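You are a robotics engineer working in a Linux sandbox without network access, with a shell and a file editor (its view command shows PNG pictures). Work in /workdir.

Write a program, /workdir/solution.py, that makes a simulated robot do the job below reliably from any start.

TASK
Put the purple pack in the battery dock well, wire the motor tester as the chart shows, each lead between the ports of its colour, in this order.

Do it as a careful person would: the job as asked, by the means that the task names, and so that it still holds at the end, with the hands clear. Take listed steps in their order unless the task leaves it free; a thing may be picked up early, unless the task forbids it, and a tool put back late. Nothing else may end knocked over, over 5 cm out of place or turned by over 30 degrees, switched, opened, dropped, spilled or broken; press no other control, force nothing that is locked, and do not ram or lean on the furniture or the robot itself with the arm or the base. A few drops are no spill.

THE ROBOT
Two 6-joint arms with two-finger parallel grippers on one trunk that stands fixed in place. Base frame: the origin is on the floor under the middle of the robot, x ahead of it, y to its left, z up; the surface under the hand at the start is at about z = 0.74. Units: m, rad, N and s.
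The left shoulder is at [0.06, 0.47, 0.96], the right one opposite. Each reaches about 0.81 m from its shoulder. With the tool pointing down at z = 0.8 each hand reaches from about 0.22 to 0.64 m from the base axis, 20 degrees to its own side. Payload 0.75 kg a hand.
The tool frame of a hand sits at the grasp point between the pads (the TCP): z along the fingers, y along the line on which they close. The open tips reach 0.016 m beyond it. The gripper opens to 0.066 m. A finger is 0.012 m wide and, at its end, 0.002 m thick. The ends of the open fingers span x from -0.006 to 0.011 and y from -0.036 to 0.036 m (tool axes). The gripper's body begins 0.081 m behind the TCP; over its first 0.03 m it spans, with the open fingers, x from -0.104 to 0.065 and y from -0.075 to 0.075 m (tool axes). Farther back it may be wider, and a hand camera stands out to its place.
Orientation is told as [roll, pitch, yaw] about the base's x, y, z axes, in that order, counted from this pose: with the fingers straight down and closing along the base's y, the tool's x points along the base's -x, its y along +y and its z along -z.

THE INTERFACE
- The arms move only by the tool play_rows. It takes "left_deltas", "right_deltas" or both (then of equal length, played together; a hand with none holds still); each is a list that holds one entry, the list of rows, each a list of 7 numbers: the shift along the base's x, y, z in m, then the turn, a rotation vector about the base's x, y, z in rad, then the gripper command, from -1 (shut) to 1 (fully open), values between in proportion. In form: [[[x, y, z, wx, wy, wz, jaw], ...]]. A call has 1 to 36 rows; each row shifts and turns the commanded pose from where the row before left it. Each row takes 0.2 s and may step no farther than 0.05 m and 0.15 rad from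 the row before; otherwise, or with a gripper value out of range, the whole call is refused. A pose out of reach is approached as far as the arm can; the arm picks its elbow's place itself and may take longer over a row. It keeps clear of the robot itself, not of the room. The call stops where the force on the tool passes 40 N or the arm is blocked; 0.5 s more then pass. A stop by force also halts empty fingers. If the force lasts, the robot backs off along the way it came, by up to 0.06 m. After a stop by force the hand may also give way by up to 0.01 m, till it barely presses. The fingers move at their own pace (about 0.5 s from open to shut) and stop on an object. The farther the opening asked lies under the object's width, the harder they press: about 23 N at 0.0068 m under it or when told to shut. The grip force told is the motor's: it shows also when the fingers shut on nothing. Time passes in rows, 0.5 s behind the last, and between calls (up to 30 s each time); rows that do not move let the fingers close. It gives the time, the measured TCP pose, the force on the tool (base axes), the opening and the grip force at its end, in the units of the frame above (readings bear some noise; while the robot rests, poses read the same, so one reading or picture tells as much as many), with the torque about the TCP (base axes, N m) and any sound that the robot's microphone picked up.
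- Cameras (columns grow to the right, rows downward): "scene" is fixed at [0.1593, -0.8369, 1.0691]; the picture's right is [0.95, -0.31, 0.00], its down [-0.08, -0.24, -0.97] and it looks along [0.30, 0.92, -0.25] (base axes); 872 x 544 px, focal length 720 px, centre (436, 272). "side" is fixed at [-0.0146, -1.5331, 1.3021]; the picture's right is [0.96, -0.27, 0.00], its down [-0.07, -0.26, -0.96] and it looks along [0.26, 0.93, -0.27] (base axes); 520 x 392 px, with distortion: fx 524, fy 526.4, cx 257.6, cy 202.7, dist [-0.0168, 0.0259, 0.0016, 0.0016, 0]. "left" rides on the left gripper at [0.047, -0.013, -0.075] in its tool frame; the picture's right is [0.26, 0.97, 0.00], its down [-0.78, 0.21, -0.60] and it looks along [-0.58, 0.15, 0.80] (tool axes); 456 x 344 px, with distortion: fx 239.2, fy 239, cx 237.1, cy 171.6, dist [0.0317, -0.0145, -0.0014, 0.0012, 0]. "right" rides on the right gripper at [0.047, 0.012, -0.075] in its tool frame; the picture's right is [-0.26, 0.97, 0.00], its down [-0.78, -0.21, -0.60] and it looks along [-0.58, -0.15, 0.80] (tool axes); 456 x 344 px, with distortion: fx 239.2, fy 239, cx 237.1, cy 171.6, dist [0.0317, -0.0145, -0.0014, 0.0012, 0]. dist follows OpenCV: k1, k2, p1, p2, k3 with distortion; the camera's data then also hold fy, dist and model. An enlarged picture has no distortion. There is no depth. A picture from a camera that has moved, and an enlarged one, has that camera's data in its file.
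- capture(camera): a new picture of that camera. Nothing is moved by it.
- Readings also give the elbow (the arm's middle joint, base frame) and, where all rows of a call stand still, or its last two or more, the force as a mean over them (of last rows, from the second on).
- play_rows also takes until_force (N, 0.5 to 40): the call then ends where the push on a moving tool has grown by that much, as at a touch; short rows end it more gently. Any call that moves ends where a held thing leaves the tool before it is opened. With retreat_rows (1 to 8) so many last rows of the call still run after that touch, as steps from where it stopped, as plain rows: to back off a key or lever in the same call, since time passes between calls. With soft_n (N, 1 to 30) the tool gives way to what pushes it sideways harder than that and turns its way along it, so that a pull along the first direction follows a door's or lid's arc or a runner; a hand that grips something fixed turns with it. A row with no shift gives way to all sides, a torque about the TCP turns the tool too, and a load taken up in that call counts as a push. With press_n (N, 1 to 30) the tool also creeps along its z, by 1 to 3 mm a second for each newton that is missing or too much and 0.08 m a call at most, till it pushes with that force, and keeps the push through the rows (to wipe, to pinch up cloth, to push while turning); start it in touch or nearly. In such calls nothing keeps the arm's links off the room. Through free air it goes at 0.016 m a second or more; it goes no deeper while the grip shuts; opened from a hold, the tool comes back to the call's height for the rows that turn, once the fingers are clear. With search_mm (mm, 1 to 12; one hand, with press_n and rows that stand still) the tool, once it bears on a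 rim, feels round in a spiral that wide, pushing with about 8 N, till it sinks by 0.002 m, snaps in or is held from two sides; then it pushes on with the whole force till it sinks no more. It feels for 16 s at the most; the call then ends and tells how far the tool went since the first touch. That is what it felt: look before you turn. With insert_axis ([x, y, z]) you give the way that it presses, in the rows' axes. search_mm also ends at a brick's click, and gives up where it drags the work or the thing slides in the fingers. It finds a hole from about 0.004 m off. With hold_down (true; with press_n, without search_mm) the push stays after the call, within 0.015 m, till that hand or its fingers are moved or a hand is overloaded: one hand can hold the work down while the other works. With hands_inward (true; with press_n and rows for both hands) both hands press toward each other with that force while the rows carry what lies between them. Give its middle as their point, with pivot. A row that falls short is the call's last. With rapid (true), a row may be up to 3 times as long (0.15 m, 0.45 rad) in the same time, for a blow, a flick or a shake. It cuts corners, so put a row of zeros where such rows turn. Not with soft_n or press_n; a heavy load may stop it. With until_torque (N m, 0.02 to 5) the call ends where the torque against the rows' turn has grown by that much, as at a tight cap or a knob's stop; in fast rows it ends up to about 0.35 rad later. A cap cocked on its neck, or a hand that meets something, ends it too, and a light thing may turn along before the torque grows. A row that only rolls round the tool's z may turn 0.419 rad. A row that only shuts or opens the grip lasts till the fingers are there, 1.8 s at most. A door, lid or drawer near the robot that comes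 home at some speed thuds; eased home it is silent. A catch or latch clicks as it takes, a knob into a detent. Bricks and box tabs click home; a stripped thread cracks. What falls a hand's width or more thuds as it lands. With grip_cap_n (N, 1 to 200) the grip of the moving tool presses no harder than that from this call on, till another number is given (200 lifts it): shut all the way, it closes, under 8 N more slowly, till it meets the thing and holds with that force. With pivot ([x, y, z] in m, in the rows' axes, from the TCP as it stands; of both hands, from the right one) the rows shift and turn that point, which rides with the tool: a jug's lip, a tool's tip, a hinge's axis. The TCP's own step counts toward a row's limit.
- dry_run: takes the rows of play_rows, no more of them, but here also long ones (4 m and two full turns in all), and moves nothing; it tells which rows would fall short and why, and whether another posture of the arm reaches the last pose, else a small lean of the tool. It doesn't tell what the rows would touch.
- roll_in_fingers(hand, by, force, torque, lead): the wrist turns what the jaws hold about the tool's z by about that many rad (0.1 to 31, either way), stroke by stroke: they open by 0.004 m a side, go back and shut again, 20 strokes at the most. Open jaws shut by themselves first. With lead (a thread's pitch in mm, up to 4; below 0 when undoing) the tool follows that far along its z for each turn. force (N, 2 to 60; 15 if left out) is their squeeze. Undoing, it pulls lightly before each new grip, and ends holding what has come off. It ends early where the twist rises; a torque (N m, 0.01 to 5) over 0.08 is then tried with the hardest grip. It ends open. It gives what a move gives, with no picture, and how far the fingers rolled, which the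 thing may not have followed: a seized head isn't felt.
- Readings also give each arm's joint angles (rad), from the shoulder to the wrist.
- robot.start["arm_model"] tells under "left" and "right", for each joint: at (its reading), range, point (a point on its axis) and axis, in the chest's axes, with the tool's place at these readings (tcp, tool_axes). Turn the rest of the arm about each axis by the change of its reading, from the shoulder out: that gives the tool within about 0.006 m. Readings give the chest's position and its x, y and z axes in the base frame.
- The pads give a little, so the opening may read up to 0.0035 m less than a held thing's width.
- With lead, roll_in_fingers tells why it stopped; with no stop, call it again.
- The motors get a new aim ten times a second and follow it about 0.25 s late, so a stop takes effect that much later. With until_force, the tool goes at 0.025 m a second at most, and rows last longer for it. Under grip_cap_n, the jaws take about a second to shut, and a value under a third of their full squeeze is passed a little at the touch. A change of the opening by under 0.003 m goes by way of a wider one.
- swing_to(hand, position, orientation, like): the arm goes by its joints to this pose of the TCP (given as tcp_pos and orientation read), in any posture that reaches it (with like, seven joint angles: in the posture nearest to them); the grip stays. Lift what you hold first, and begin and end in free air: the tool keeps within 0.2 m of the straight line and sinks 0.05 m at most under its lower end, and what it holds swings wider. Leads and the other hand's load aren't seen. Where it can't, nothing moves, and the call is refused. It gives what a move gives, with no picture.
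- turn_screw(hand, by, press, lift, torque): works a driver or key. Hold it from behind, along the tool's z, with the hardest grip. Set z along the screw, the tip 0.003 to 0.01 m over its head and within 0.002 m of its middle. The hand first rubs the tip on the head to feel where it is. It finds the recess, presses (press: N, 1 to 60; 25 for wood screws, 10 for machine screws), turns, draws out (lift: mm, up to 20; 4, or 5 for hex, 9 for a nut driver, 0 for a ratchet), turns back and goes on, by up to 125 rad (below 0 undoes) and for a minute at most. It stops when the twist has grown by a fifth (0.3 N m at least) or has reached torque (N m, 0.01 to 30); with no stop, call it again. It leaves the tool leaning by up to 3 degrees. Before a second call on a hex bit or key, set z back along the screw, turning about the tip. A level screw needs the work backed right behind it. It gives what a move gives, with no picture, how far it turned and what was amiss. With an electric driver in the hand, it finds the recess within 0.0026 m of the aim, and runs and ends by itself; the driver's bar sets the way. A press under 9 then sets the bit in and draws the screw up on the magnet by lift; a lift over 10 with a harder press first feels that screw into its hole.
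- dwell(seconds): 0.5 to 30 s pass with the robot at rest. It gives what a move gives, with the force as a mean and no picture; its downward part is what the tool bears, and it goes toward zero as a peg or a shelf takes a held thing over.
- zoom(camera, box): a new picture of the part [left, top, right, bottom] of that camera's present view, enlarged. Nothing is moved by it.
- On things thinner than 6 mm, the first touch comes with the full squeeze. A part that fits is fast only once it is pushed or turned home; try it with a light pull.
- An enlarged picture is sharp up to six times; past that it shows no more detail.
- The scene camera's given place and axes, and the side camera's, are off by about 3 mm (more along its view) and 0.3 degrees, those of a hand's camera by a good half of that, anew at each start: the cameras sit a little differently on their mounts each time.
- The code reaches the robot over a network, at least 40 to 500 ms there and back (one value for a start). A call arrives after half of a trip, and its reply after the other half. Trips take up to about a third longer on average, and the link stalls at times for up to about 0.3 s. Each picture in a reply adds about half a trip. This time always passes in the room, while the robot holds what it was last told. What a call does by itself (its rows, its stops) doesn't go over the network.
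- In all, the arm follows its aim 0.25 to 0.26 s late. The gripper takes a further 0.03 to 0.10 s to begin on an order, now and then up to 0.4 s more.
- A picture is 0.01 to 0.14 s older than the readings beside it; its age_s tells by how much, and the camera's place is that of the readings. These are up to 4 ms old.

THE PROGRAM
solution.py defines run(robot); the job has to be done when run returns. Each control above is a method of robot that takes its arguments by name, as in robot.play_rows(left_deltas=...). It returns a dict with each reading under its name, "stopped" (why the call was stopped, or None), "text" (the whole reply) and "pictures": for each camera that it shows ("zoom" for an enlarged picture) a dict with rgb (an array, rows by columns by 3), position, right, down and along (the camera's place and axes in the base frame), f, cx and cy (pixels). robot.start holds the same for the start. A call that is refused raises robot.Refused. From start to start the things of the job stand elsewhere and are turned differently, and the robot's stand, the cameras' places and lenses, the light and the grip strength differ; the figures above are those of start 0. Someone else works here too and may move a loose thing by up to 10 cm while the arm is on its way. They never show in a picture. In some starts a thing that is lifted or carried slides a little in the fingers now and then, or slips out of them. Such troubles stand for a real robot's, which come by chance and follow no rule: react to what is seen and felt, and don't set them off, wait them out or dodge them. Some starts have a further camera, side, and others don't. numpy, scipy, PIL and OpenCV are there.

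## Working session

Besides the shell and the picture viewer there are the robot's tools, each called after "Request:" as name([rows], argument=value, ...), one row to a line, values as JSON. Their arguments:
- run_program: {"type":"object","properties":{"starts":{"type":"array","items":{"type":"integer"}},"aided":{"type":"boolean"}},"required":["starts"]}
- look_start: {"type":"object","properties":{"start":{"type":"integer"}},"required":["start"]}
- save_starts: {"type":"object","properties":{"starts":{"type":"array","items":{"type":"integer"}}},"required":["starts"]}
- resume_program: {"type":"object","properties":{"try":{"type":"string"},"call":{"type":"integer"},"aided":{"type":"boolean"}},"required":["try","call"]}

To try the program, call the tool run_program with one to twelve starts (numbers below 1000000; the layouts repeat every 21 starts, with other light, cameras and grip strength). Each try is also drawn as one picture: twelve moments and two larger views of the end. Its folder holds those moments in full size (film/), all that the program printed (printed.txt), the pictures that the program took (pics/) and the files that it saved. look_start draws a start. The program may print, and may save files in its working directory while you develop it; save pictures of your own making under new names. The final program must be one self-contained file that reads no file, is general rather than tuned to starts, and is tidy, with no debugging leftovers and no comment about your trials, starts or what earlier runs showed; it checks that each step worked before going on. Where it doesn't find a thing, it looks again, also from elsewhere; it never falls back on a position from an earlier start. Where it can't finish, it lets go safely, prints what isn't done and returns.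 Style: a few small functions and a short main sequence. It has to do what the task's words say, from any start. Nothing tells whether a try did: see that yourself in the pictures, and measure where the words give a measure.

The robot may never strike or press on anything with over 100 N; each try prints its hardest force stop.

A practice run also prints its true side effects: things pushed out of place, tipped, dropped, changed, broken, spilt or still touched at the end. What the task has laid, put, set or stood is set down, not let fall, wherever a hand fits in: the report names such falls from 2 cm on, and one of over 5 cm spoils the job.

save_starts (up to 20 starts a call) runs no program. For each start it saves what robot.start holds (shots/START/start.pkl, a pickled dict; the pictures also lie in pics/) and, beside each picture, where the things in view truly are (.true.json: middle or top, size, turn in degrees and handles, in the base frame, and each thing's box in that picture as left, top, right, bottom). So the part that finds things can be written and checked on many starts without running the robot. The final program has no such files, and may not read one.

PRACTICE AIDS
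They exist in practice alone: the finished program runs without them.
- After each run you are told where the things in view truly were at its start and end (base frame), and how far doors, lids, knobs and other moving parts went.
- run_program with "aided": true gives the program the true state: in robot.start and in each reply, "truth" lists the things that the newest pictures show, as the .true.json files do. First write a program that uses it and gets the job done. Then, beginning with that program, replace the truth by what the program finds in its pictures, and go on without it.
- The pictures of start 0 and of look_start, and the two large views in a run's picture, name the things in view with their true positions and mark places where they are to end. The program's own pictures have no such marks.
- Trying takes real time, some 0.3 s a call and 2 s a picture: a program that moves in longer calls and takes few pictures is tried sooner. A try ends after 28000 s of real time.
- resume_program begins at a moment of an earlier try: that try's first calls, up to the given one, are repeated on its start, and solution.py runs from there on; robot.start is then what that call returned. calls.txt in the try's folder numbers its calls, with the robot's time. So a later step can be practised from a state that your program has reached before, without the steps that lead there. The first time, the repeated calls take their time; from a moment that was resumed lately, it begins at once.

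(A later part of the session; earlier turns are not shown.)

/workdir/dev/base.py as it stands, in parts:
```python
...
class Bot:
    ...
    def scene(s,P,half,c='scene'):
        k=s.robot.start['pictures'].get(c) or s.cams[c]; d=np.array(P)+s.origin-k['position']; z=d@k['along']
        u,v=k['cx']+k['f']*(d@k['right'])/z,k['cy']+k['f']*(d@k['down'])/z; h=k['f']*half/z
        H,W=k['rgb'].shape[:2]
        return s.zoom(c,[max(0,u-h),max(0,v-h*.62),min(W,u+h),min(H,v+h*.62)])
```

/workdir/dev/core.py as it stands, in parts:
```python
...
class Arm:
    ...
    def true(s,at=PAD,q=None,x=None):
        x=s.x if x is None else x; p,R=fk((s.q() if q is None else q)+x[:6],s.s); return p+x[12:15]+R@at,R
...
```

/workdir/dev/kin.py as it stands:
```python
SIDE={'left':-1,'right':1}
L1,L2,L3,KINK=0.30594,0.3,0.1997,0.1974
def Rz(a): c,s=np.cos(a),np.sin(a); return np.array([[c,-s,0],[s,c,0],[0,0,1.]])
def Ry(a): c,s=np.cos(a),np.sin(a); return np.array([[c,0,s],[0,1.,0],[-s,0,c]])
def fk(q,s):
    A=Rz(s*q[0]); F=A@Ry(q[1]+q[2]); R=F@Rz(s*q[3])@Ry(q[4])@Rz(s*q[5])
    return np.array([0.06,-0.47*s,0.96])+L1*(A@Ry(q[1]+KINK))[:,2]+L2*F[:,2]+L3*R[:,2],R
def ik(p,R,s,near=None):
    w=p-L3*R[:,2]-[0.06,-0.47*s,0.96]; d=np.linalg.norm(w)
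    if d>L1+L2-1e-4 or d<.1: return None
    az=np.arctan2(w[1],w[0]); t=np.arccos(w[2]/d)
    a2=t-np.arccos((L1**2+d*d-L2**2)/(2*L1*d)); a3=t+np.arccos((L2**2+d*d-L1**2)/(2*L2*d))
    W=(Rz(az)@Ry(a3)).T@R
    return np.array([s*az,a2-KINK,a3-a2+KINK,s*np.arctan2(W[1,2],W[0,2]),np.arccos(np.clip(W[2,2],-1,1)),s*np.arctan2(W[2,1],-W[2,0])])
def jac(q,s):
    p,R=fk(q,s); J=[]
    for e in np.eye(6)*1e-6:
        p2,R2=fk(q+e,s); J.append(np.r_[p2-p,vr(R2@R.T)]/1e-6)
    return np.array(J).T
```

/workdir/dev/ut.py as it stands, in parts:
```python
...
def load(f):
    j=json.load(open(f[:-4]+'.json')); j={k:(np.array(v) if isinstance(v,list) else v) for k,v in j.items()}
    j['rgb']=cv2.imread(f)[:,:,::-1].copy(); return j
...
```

View /workdir/v/a.png

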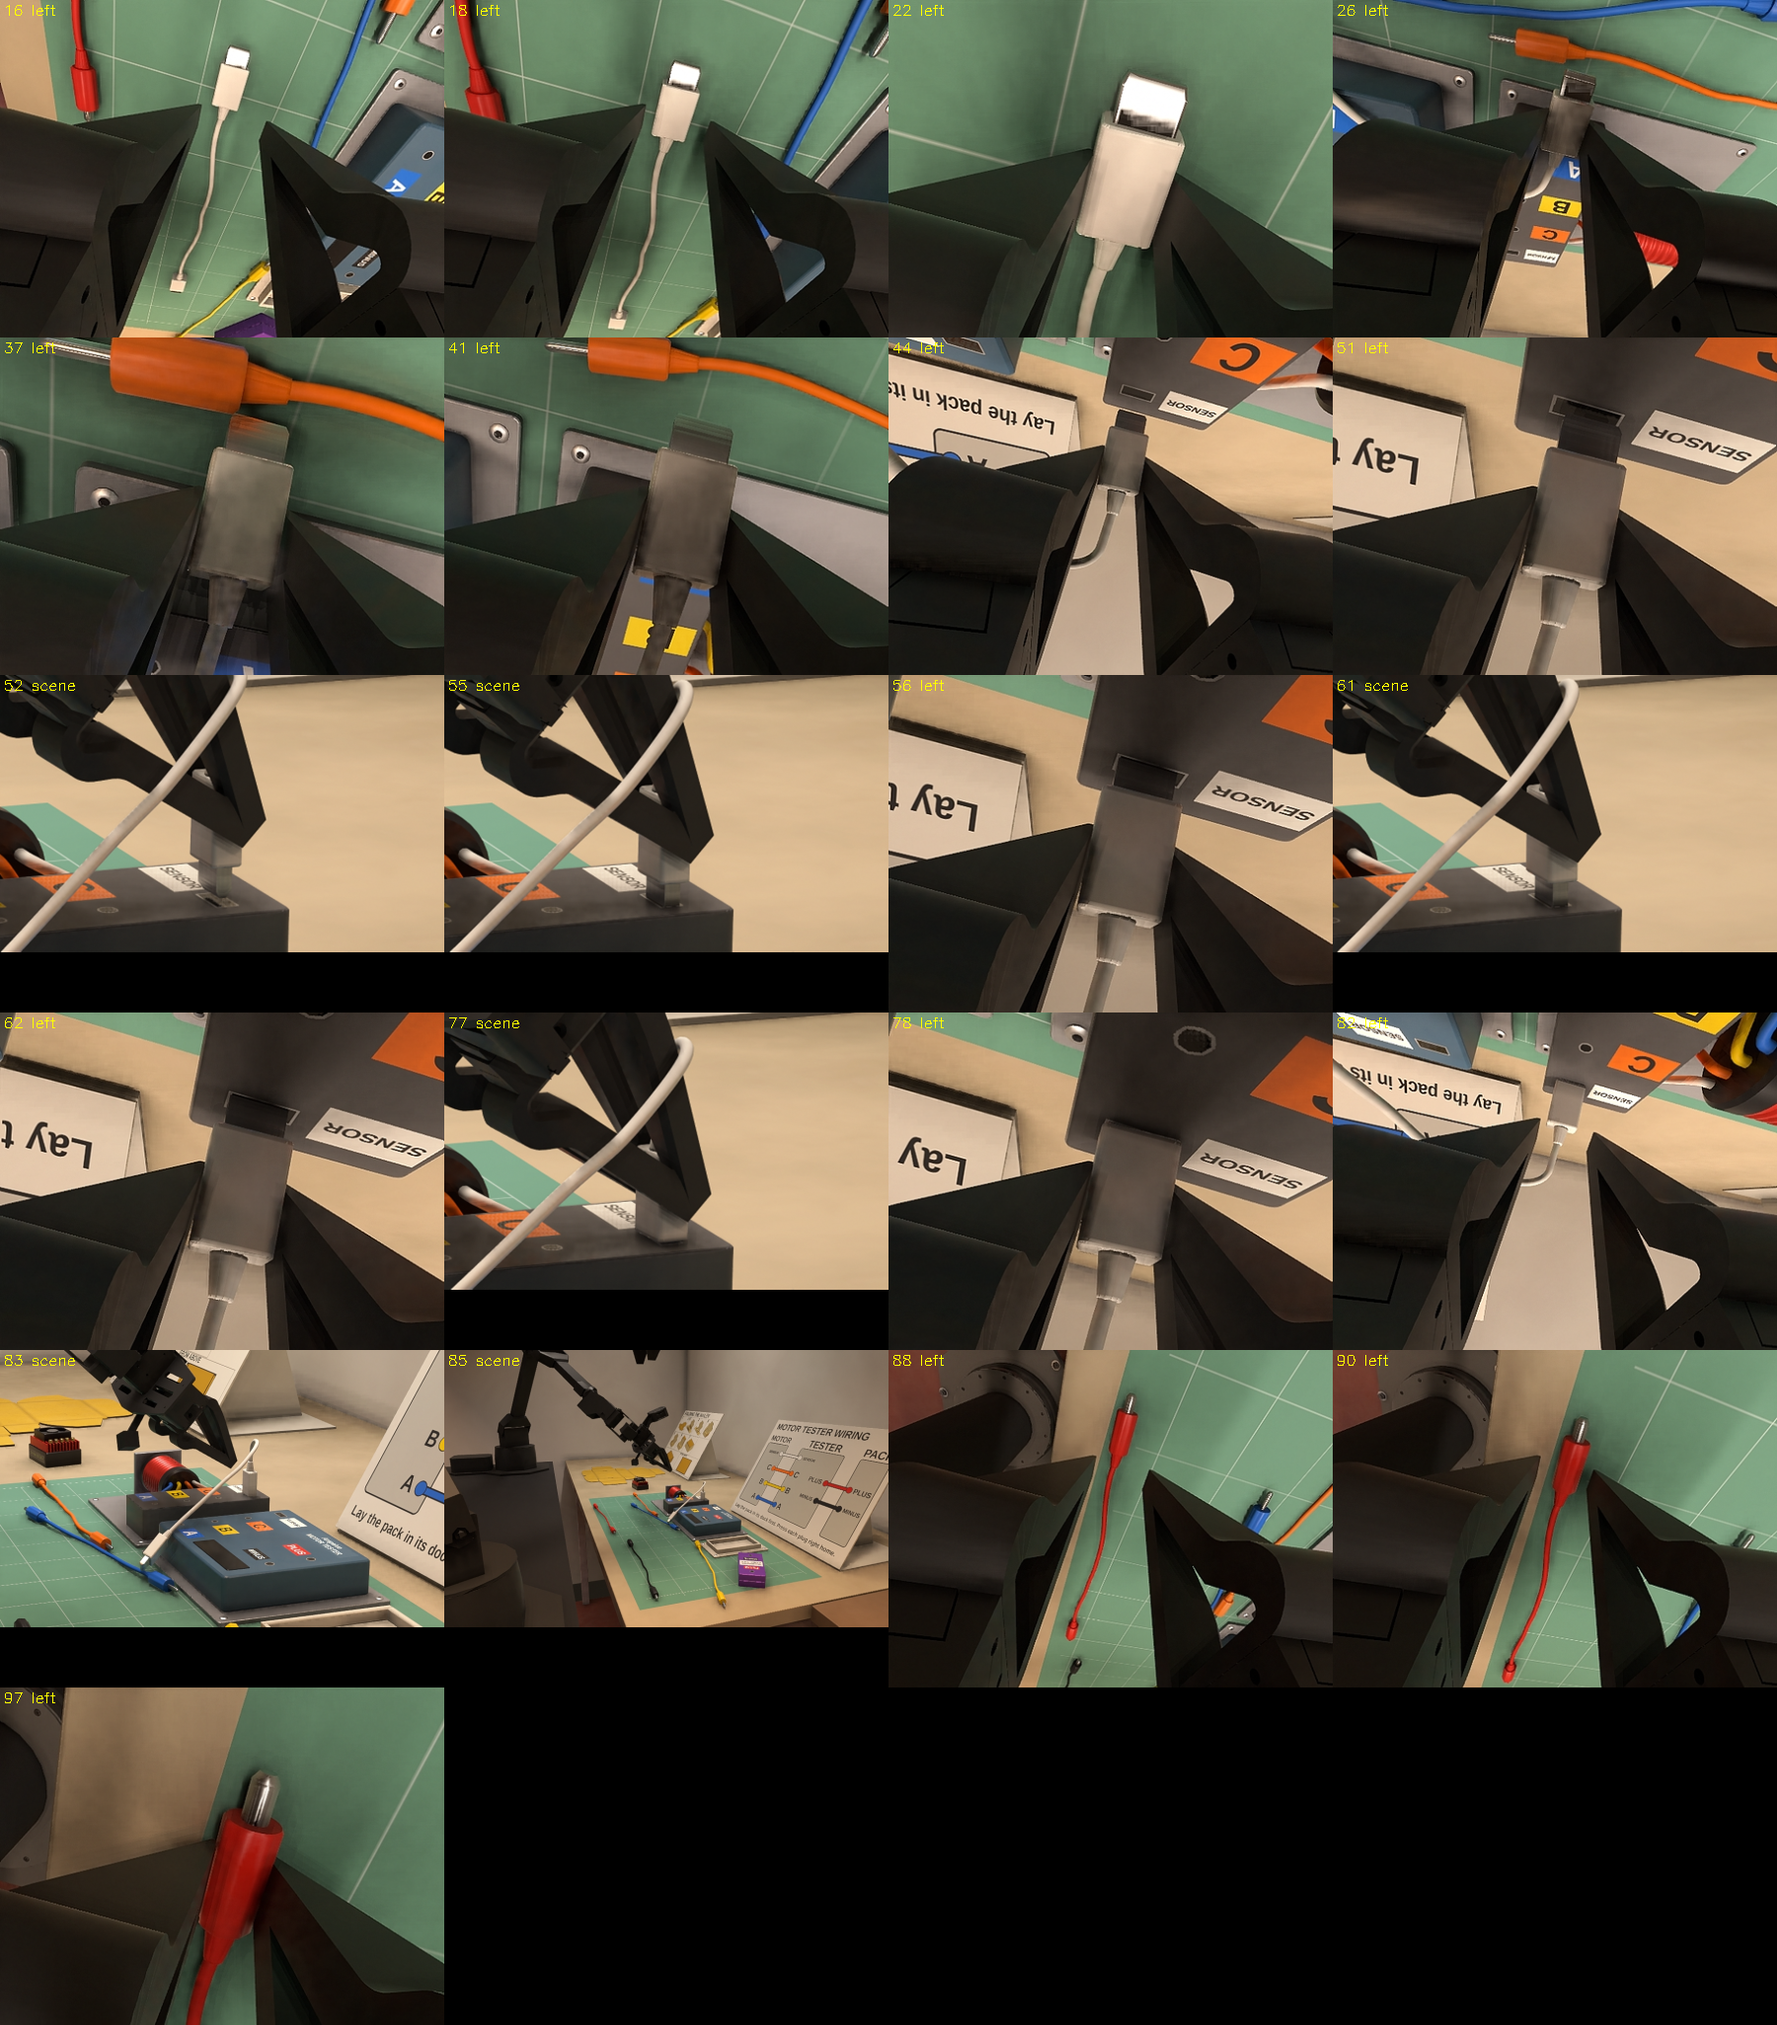

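```bash
cd /workdir; python3 - <<'E'
import json,glob,numpy as np,pickle
for s in range(20):
    T=json.load(open(f'shots/{s}/pics/000_scene.true.json')) if glob.glob(f'shots/{s}/pics/000_scene.true.json') else json.load(open(glob.glob(f'shots/{s}/pics/*scene.true.json')[0]))
    T=T if isinstance(T,list) else T.get('things',T)
    st=pickle.load(open(f'shots/{s}/start.pkl','rb')); k=st['pictures']['scene']
    d=np.array([t for t in T if 'dock' in t['name']][0]['top'])
    out='%2d dock %.3f %.3f cam %s f%d '%(s,d[0],d[1],np.round(k['position'],2),k['f'])
    for t in T:
        if t['name']=='purple pack': c=(np.array(t['centre'])-d)*1e3; out+='pack %d %d y%d |'%(c[0],c[1],t['yaw'])
        if 'plug' in t['name']: c=(np.array(t['centre'])-d)*1e3; out+=' %s %d,%d,%d'%(t['name'][0],c[0],c[1],t['yaw'])+('' if abs(t['tilt']-90)<4 else '/t%d'%t['tilt'])
    print(out)
E
```

```text
 0 dock 0.542 -0.152 cam [ 0.16 -0.84  1.07] f720 pack -32 -128 y152 | b -140,380,13 b -86,153,-166 y -74,31,-13 y -127,-195,167 o -106,507,1 o -96,274,-175 w -161,207,2 w -153,-20,-178 r -254,410,3
 1 dock 0.542 -0.102 cam [-0.12  0.65  1.36] f747 pack -21 -134 y-72 | b -100,397,6 b -85,165,-175 y -114,43,4 y -96,-188,-176 o -158,424,3 o -141,191,-176 w -249,152,23 w -159,-57,-157 r -155,522,11
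 2 dock 0.542 -0.102 cam [ 0.08 -0.74  1.14] f747 pack -31 -135 y-167 | b -97,436,1 b -91,203,-179 y -129,139,2 y -121,-93,-178 o -166,478,3 o -154,246,-177 w -192,117,6 w -168,-110,-174 r -204,528,1
 3 dock 0.492 -0.102 cam [ 0.19 -0.76  1.17] f662 pack -25 -135 y43 | b -100,499,-1 b -102,266,179 y -101,185,-4 y -119,-47,176 o -166,481,-7 o -198,250,173 w -146,51,3 w -133,-176,-177 r -207,412,-13
 4 dock 0.492 -0.152 cam [0.25 0.84 1.23] f659 pack -19 -150 y-122 | b -74,494,-11 b -87,261,177 y -109,134,-4 y -127,-98,176 o -174,433,7 o -147,203,-173 w -197,50,5 w -166,-176,-171 r -217,411,-7
 5 dock 0.492 -0.102 cam [0.08 0.9  1.15] f747 pack 50 -101 y-108 | b -93,415,-12 b -142,187,168 y -93,203,-5 y -115,-29,175 o -175,499,1 o -169,266,-179 w -177,203,-3 w -188,-24,177 r -230,476,3
 6 dock 0.492 -0.102 cam [0.14 0.86 1.27] f677 pack 43 -107 y137 | b -84,493,-12 b -136,266,170 y -95,55,-10 y -135,-174,171 o -148,456,9 o -92,230,-165 w -166,81,31 w -48,-113,-149 r -202,447,-5
 7 dock 0.542 -0.052 cam [0.8  0.71 1.4 ] f647 pack 29 -111 y50 | b -83,485,-2 b -89,252,178 y -104,80,9 y -61,-150,-169 o -194,430,18 o -157,203,178 w -105,152,-11 w -145,-73,170 r -137,437,-7
 8 dock 0.542 -0.002 cam [0.13 0.81 1.47] f747 pack -36 -127 y15 | b -127,440,0 b -129,207,180 y -113,112,-3 y -125,-121,178 o -204,438,0 o -202,205,179 w -175,141,2 w -168,-87,-178 r -141,527,-10
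 9 dock 0.492 -0.152 cam [ 0.3  -0.89  1.13] f747 pack 107 -110 y-137 | b -120,453,2 b -111,221,-178 y -133,99,-3 y -144,-133,177 o -157,482,-1 o -162,249,179 w -199,112,5 w -179,-114,-175 r -259,499,10
10 dock 0.492 -0.152 cam [0.1  0.79 1.21] f667 pack 19 -92 y137 | b -145,336,-158 b -88,110,9 y -141,169,6 y -118,-62,-174 o -150,485,-37 o -303,310,134/t85 w -147,81,1 w -144,-147,-179 r -249,444,13
11 dock 0.492 -0.152 cam [ 0.17 -0.69  1.5 ] f636 pack 114 -107 y105 | b -128,478,8 b -95,247,-172 y -141,99,5 y -122,-132,-175 o -174,504,4 o -158,272,-176 w -201,107,-12 w -246,-117,168 r -215,502,-12
12 dock 0.542 -0.102 cam [0.82 0.58 1.53] f635 pack 57 -106 y125 | b -95,378,3 b -92,144,-179 y -73,26,-4 y -88,-206,176 o -150,495,3 o -140,262,-178 w -227,160,4 w -205,-66,-175 r -116,553,-6
13 dock 0.492 -0.152 cam [0.15 0.76 1.42] f596 pack 108 -79 y-53 | b -105,452,2 b -98,220,-178 y -92,129,-7 y -120,-102,173 o -121,516,-9 o -154,286,171 w -84,37,2 w -76,-189,-178 r -236,478,5
14 dock 0.492 -0.002 cam [0.11 1.02 1.12] f724 pack 14 -148 y12 | b -119,454,3 b -108,221,-178 y -109,151,-3 y -122,-81,177 o -184,449,-2 o -193,216,178 w -151,216,-3 w -164,-12,177 r -77,526,-18
15 dock 0.492 -0.152 cam [0.05 0.86 1.21] f708 pack 13 -106 y-62 | b -137,429,-1 b -134,196,-179 y -108,110,-6 y -134,-121,174 o -122,515,-5 o -145,283,176 w -196,107,-5 w -214,-120,175 r -257,317,-2
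16 dock 0.542 -0.152 cam [0.18 0.84 1.17] f661 pack 8 -115 y-77 | b -108,491,-4 b -125,258,176 y -81,78,-8 y -114,-153,172 o -161,502,-9 o -199,272,171 w -170,117,5 w -148,-110,-175 r -210,417,-3
17 dock 0.492 -0.202 cam [ 0.34 -0.91  1.05] f736 pack -35 -112 y-90 | b -121,491,-1 b -126,258,179 y -95,62,-4 y -109,-170,176 o -85,328,-14 o -141,102,166 w -182,107,-3 w -195,-121,177 r -265,352,-1
18 dock 0.492 -0.052 cam [0.1  0.99 1.09] f740 pack 25 -163 y137 | b -70,468,-12 b -120,240,168 y -95,160,3 y -84,-73,-179 o -159,515,1 o -157,282,-179 w -163,172,2 w -157,-56,-178 r -208,447,-11
19 dock 0.542 -0.102 cam [0.82 0.56 1.42] f643 pack 65 -96 y-100 | b -139,359,12 b -89,131,-168 y -136,155,2 y -127,-78,-178 o -193,426,-2 o -199,193,178 w -207,128,0 w -204,-100,-179 r -239,428,0
```

```bash
cd /workdir; ls; ls dev runs; wc -l dev/*.py; cat mk.sh last.sh pm.py
```

```text
dev
last.sh
mk.sh
mont.py
pics
pm.py
runs
shots
solution.py
start0
v
dev:
ba.py
base.py
common.py
common_old.py
core.py
core_old.py
e1.py
e2.py
e3.py
e4.py
e5.py
e6.py
e7.py
e8.py
jl.py
kin.py
loc.py
stiff.py
stiff2.py
ut.py
views.pkl

runs:
002_start0
003_start12
003_start8
004_start20
005_start0
006_start0
007_start0
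008_start0
009_start0
010_start0
   32 dev/ba.py
   46 dev/base.py
   57 dev/common.py
   29 dev/common_old.py
  100 dev/core.py
   77 dev/core_old.py
   19 dev/e1.py
   20 dev/e2.py
   14 dev/e3.py
   20 dev/e4.py
   17 dev/e5.py
   12 dev/e6.py
   11 dev/e7.py
    8 dev/e8.py
   12 dev/jl.py
   19 dev/kin.py
  120 dev/loc.py
   27 dev/stiff.py
   41 dev/stiff2.py
   31 dev/ut.py
  712 total
cd /workdir; cat dev/base.py dev/kin.py dev/loc.py dev/core.py dev/common.py dev/$1.py > solution.py
ls -d /workdir/runs/* | tail -1
import sys; sys.path.insert(0,'/workdir/dev')
from ut import *
# pm.py run cols width [cam filter] [from to] 
d=sys.argv[1]; log,pics=runlog(d); cols=int(sys.argv[2]); W=int(sys.argv[3]); sel=sys.argv[4]; lo,hi=(int(sys.argv[5]),int(sys.argv[6])) if len(sys.argv)>5 else (0,1e9)
ims=[]
for p in pics:
    if (sel=='all' or p['cam'] in sel.split(',') or str(p['n']) in sel.split(',')) and lo<=p['n']<=hi:
        im=cv2.imread(p['file']); s=W/im.shape[1]; im=cv2.resize(im,None,fx=s,fy=s,interpolation=cv2.INTER_AREA if s<1 else cv2.INTER_CUBIC); cv2.putText(im,'%d %s'%(p['n'],p['cam']),(3,15),0,.5,(0,255,255),1); ims.append(im)
mont(ims,'/workdir/v/a.png',cols); print(len(ims))
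```

```bash
cd /workdir; cat dev/base.py dev/kin.py dev/loc.py
```

```text
import time, os, pickle
import numpy as np, cv2
from scipy.spatial.transform import Rotation as Rot
R0=np.diag([-1.,1,-1])
def rv(v): return Rot.from_rotvec(v).as_matrix()
def vr(R): return Rot.from_matrix(R).as_rotvec()
def ori(o): return Rot.from_euler('xyz',o).as_matrix()@R0
def tool(yaw,lean,roll=0):
    # yaw: heading (deg) of the side opposite the camera; lean>0: fingers point forward, camera side down
    return Rot.from_euler('xyz',[roll,-lean,yaw],degrees=True).as_matrix()@R0
def log(*a): open('log.txt','a').write(' '.join(map(str,a))+'\n')
class Bot:
    def note(s,**kw): s.log[-1].update(note=kw); pickle.dump(s.log,open('log.pkl','wb'))
    def __init__(s,robot):
        s.robot=robot; s.log=[]; s.n=0; s.take(robot.start,'start',{})
        s.cmd={h:s.pose(h) for h in('left','right')}; s.jaw={'left':1,'right':1}
    def take(s,r,name,kw):
        if 'left_tcp_pos' in r: s.r=r
        if 'truth' in r: s.truth=r['truth']
        e={k:v for k,v in r.items() if k not in('pictures','text')}
        e['pictures']={c:{k:v for k,v in p.items() if k!='rgb'} for c,p in r.get('pictures',{}).items()}
        e['call']=name; e['kw']=kw; e['n']=s.n; e['cmd']=dict(getattr(s,'cmd',{})); e['text']=r['text']
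        s.log.append(e); return r
    def call(s,name,**kw):
        s.n+=1; return s.take(getattr(s.robot,name)(**kw),name,kw)
    def pose(s,h): return np.array(s.r[h+'_tcp_pos']),ori(s.r[h+'_orientation'])
    def move(s,h,p=None,R=None,jaw=None,step=0.03,turn=0.14,rest=0,**kw):
        p0,Ra=s.cmd[h]; p=p0 if p is None else np.array(p,float); R=Ra if R is None else R
        if jaw is not None: s.jaw[h]=jaw
        w=vr(R@Ra.T); n=int(max(np.linalg.norm(p-p0)/step,np.linalg.norm(w)/turn))+1
        rows=[[*map(float,(p-p0)/n),*map(float,w/n),s.jaw[h]]]*n+[[0,0,0,0,0,0,s.jaw[h]]]*rest
        s.cmd[h]=(p,R)
        for i in range(0,len(rows),36):
            r=s.call('play_rows',**{h+'_deltas':[rows[i:i+36]]},**kw)
            if r['stopped']:
                print('STOP',s.n,r['stopped']); s.cmd[h]=s.pose(h); break
        ex={k:v for k,v in r.items() if not k.startswith(('left_','right_','chest','left joints','right joints')) and k not in('text','pictures','truth','t','stopped')}
        if ex: print(s.n,ex)
        return r
    def zoom(s,c,box=(0,0,456,344)): return s.call('zoom',camera=c,box=[float(b) for b in box])['pictures']['zoom']
    def cap(s,c): return s.call('capture',camera=c)['pictures'][c]
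    def scene(s,P,half,c='scene'):
        k=s.robot.start['pictures'].get(c) or s.cams[c]; d=np.array(P)+s.origin-k['position']; z=d@k['along']
        u,v=k['cx']+k['f']*(d@k['right'])/z,k['cy']+k['f']*(d@k['down'])/z; h=k['f']*half/z
        H,W=k['rgb'].shape[:2]
        return s.zoom(c,[max(0,u-h),max(0,v-h*.62),min(W,u+h),min(H,v+h*.62)])
SIDE={'left':-1,'right':1}
L1,L2,L3,KINK=0.30594,0.3,0.1997,0.1974
def Rz(a): c,s=np.cos(a),np.sin(a); return np.array([[c,-s,0],[s,c,0],[0,0,1.]])
def Ry(a): c,s=np.cos(a),np.sin(a); return np.array([[c,0,s],[0,1.,0],[-s,0,c]])
def fk(q,s):
    A=Rz(s*q[0]); F=A@Ry(q[1]+q[2]); R=F@Rz(s*q[3])@Ry(q[4])@Rz(s*q[5])
    return np.array([0.06,-0.47*s,0.96])+L1*(A@Ry(q[1]+KINK))[:,2]+L2*F[:,2]+L3*R[:,2],R
def ik(p,R,s,near=None):
    w=p-L3*R[:,2]-[0.06,-0.47*s,0.96]; d=np.linalg.norm(w)
    if d>L1+L2-1e-4 or d<.1: return None
    az=np.arctan2(w[1],w[0]); t=np.arccos(w[2]/d)
    a2=t-np.arccos((L1**2+d*d-L2**2)/(2*L1*d)); a3=t+np.arccos((L2**2+d*d-L1**2)/(2*L2*d))
    W=(Rz(az)@Ry(a3)).T@R
    return np.array([s*az,a2-KINK,a3-a2+KINK,s*np.arctan2(W[1,2],W[0,2]),np.arccos(np.clip(W[2,2],-1,1)),s*np.arctan2(W[2,1],-W[2,0])])
def jac(q,s):
    p,R=fk(q,s); J=[]
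    for e in np.eye(6)*1e-6:
        p2,R2=fk(q+e,s); J.append(np.r_[p2-p,vr(R2@R.T)]/1e-6)
    return np.array(J).T
import numpy as np, cv2
from scipy.spatial.transform import Rotation as Rot
def rv(v): return Rot.from_rotvec(v).as_matrix()
def vr(R): return Rot.from_matrix(R).as_rotvec()
COL=dict(mat=(100,135,105),table=(195,160,118),tester=(78,93,102),motor=(103,91,83),blue=(46,92,170),yellow=(237,195,39),orange=(243,118,35),white=(250,240,220),red=(205,40,30),black=(32,26,22),plate=(160,145,135),dock=(224,195,162),ring=(165,152,140))
G=dict(top=34,gx=-27.27,gy=2.05,mx0=-261.9,mx1=92.8,my0=-177.6,my1=521.9,mz=0,tx=63,ty0=78,ty1=229,oy0=268,oy1=322,pt=212,pm=282,pp=92,lt=187.1,lm=307.2,lp=118.05,lw=26.2,lh=15.2,pw=28.1,ph=13,pitch=32,ppx=18,dx0=-55.9,dx1=-36.1,dy0=88.1,dy1=164.1,
  px=74.5,py0=66,py1=241,qy0=256,qy1=419,kx=66,ky=40,pz=3.4,x0=0,rs=2.05,rb=3.05,ux=2.55,uy=6.4,kx0=0)
def model(g):
    """rows: point(3), direction(3), colour step(3) (to the left of direction minus right), ridge flag, group"""
    rows=[]
    def seg(a,b,left,right,pitch,group,ridge=0,n=None):
        a,b=np.array(a,float),np.array(b,float); L=np.linalg.norm(b-a); n=n or max(1,int(L/pitch))
        e=np.log(np.add(COL[left],25.)/np.add(COL[right],25.))
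        for t in (np.arange(n)+.5)/n: rows.append([*(a+(b-a)*t),*((b-a)/L),*e,ridge,group])
    def box(x0,x1,y0,y1,z,inner,outer,n,group,cut=1.5):
        c=np.array([(x0,y0,z),(x1,y0,z),(x1,y1,z),(x0,y1,z)],float)
        for k in range(4):
            a,b=c[k],c[(k+1)%4]; d=(b-a)/np.linalg.norm(b-a)
            seg(a+cut*d,b-cut*d,inner,outer,0,group,n=n[k%2])
    def disc(x,y,z,r,inner,outer,group):
        for a in np.arange(8)*np.pi/4:
            c=np.array([x+r*np.cos(a),y+r*np.sin(a),z]); d=np.array([-np.sin(a),np.cos(a),0])*.1
            seg(c-d,c+d,inner,outer,0,group,n=1)
    for i in range(-4,3): seg((g['gx']+50*i,-155,g['mz']),(g['gx']+50*i,500,g['mz']),'white','mat',0,0,1,n=80)
    for j in range(-3,11): seg((-240,g['gy']+50*j,g['mz']),(70,g['gy']+50*j,g['mz']),'white','mat',0,0,1,n=40)
    box(g['mx0'],g['mx1'],g['my0'],g['my1'],g['mz'],'mat','table',(24,48),1)
    z=g['top']; x0=g['x0']
    for k,c in enumerate(('blue','yellow','orange','white')):
        x=x0+(k-1.5)*g['pitch']
        for y,p,o in((g['lt'],g['pt'],'tester'),(g['lm'],g['pm'],'motor')):
            box(x-g['lh']/2,x+g['lh']/2,y-g['lw']/2,y+g['lw']/2,z,c,o,(4,6),2)
            if k<3: disc(x,p,z,g['rs'],'black','ring',3)
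            else: box(x-g['ux'],x+g['ux'],p-g['uy'],p+g['uy'],z,'black','ring',(1,3),3,.5)
    for s,c in((1,'red'),(-1,'black')):
        x=x0+s*g['ppx']; box(x-g['ph']/2,x+g['ph']/2,g['lp']-g['pw']/2,g['lp']+g['pw']/2,z,c,'tester',(4,6),2); disc(x,g['pp'],z,g['rb'],'black','ring',3)
    box(g['dx0'],g['dx1'],g['dy0'],g['dy1'],z,'black','tester',(4,14),4)
    box(g['kx0']-g['kx'],g['kx0']+g['kx'],-g['ky'],g['ky'],g['pz'],'dock','mat',(20,12),5,3)
    M=np.array(rows); M[:,:3]/=1000
    return M
SOLIDS=np.array([(-63,63,78,229,0,33.5),(-63,63,268,322,0,33.5),(-75,75,66,241,0,3.5),(-75,75,256,419,0,3.5),(-66,66,-41,41,0,3.5),(-54,54,-29,29,0,16),(-25,25,322,405,0,48)])/1000
def hidden(P,C):
    d=C-P; d[np.abs(d)<1e-9]=1e-9; out=np.zeros(len(P),bool)
    for b in SOLIDS:
        t=np.stack([(b[0::2]-P)/d,(b[1::2]-P)/d]); t0,t1=t.min(0).max(1),t.max(0).min(1)
        out|=(t1>np.maximum(t0,1e-4))&(t0<1)
    return out
class View:
    def __init__(s,pic,origin=(0,0,0)):
        s.rgb=pic['rgb']; s.f=pic['f']; s.c=np.array([pic['cx'],pic['cy']])-0.5
        s.p=np.array(pic['position'])-origin; s.R=Rot.from_matrix(np.array([pic['right'],pic['down'],pic['along']]).T).as_matrix()
        s.log=cv2.GaussianBlur(np.log(s.rgb.astype(np.float32)+25),(0,0),0.8)
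    def px(s,P):
        q=(P-s.p)@s.R; return s.c+s.f*q[...,:2]/np.maximum(q[...,2:],1e-4)
    def inside(s,P,m=0):
        u=s.px(P); return ((P-s.p)@s.R[:,2]>0.01)&(u>m).all(-1)&(u<np.array(s.rgb.shape[1::-1])-1-m).all(-1)
    def moved(s,d,pose=None):
        p,R=pose or (s.p,s.R); s.p,s.R=p+d[:3],rv(d[3:])@R
def sample(im,uv):
    uv=uv.astype(np.float32); return cv2.remap(im,uv[...,0],uv[...,1],cv2.INTER_LINEAR,borderMode=cv2.BORDER_REPLICATE)
def profiles(v,M,reach):
    idx=np.flatnonzero(v.inside(M[:,:3],2)); idx=idx[~hidden(M[idx,:3],v.p)]; M=M[idx]
    P,D=M[:,:3],M[:,3:6]; u=v.px(P); t=v.px(P+D*1e-4)-u; t/=np.linalg.norm(t,axis=1)[:,None]
    n=np.c_[-t[:,1],t[:,0]]; left=v.px(P+np.cross([0,0,1],D)*1e-4)-u; k=(n*left).sum(1); n*=np.sign(k)[:,None]; k=np.abs(k)*10
    s=np.arange(-reach-4,reach+5)
    L=sum(sample(v.log,u[:,None]+n[:,None]*s[:,None]+a*t[:,None]) for a in(-1.5,0,1.5))/3
    at=lambda o: L[:,4+o:L.shape[1]-4+o]
    e=M[:,None,6:9]; ne=np.linalg.norm(e,axis=2)
    d=at(1)-at(-1); along=(d*e).sum(2)/ne; wide=at(2)-at(-2); cos=(wide*e).sum(2)/ne/(np.linalg.norm(wide,axis=2)+1e-6)
    step=np.tanh(2.5*along/ne)*np.clip(cos,0,1)**4
    w=np.clip(np.round(k*0.5+1.8),2,4).astype(int)[:,None,None]
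    a,b=np.choose(w-2,[at(2),at(3),at(4)]),np.choose(w-2,[at(-2),at(-3),at(-4)])
    green=np.minimum(a[...,1]-a[...,0],b[...,1]-b[...,0])>0.0
    ridge=np.tanh(12*((at(0)-(a+b)/2)[...,0]-np.abs(a-b)[...,0]*.35))*green
    isr=M[:,9:10]>0
    r=np.clip(np.where(isr,ridge,step),0,1); raw=np.where(isr,(at(0)-(a+b)/2)[...,0],along)
    q=(P-v.p)@v.R; g=(np.c_[n*v.f,-(n*(u-v.c)).sum(1)]/q[:,2:])@v.R.T
    J=-np.c_[g,np.cross(P-v.p,g)]
    return idx,u,n,r,raw,J,k
def peaks(r,raw,reach):
    s=np.arange(-reach,reach+1); top=np.zeros_like(r); top[:,1:-1]=r[:,1:-1]*(raw[:,1:-1]>=raw[:,2:])*(raw[:,1:-1]>=raw[:,:-2])
    j=np.clip((top/(1+(s/reach)**2)).argmax(1),1,2*reach-1); i=np.arange(len(r))
    a,b,c=raw[i,j-1],raw[i,j],raw[i,j+1]
    return s[j]+np.clip(.5*(a-c)/np.minimum(a-2*b+c,-1e-6),-.5,.5),top[i,j]
def polish(v,M,prior,info,reaches=(6,4,3,3)):
    for reach in reaches:
        idx,u,n,r,raw,J,k=profiles(v,M,reach); off,w0=peaks(r,raw,reach)
        e=np.r_[v.p-prior[0],vr(v.R@prior[1].T)]; d=np.zeros(6)
        for c in (reach/2,reach/4,0.6):
            w=w0/(1+((off-J@d)/c)**2)**2; H=(J.T*w)@J+info
            d=np.linalg.solve(H,J.T@(w*off)-info@e)
        v.moved(d)
    v.match=(idx,u+n*off[:,None],n,w); v.cov=np.linalg.inv(H)
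    return w.sum()-e@info@e/2,len(idx)
def locate(v,M,cov,tries=3):
    rng=np.random.default_rng(0); prior=(v.p,v.R); info=np.linalg.inv(cov); A=np.linalg.cholesky(cov)
    idx,u,n,r,raw,J,k=profiles(v,M,4)
    if len(idx)<20: return 0,0
    reach=int(np.clip(3*np.median(np.linalg.norm(J@A,axis=1)),6,90))
    idx,u,n,r,raw,J,k=profiles(v,M,reach)
    r=r*np.where(M[idx,9:10]>0,1,2); pick=rng.permutation(len(r))[:500]; r,J=r[pick],J[pick]
    def score(Z,blur):
        rb=cv2.GaussianBlur(r.astype(np.float32),(2*int(3*blur)+1,1),blur); rb=np.pad(rb-rb.mean(1)[:,None],((0,0),(1,1)))
        j=np.clip(np.rint(Z@(J@A).T).astype(int)+reach+1,0,2*reach+2)
        return rb[np.arange(len(r)),j].sum(1)*blur-(Z*Z).sum(1)/2
    Z=rng.normal(size=(4000,6))*1.2; blur=max(reach/14,1.); sc=score(Z,blur); Z=Z[np.argsort(-sc)[:24]]; spread=.35
    for it in range(6):
        C=Z[:,None]+rng.normal(size=(len(Z),60,6))*spread; C[:,0]=Z; blur=max(blur*.8,1.); spread*=.7
        sc=score(C.reshape(-1,6),blur).reshape(len(Z),-1); Z=C[np.arange(len(Z)),sc.argmax(1)]; sc=sc.max(1)
    best=None; seen=[]
    for z in Z[np.argsort(-sc)]:
        if any(np.abs(J@A@(z-y)).mean()<3 for y in seen): continue
        seen.append(z); v.moved(A@z,prior); q=polish(v,M,prior,info)
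        if best is None or q[0]>best[0][0]: best=(q,v.p,v.R,v.cov,v.match)
        if len(seen)>=tries: break
    _,v.p,v.R,v.cov,v.match=best
    return best[0]
def overlay(v,M,scale=1):
    im=cv2.resize(v.rgb[:,:,::-1],None,fx=scale,fy=scale,interpolation=cv2.INTER_CUBIC); idx,q,n,w=v.match
    for a,ww in zip(v.px(M[idx,:3]),w): cv2.circle(im,tuple(int(round(x)) for x in (a+.5)*scale-.5),1,(0,255,0) if ww>.25 else (0,0,255),-1)
    return im
```

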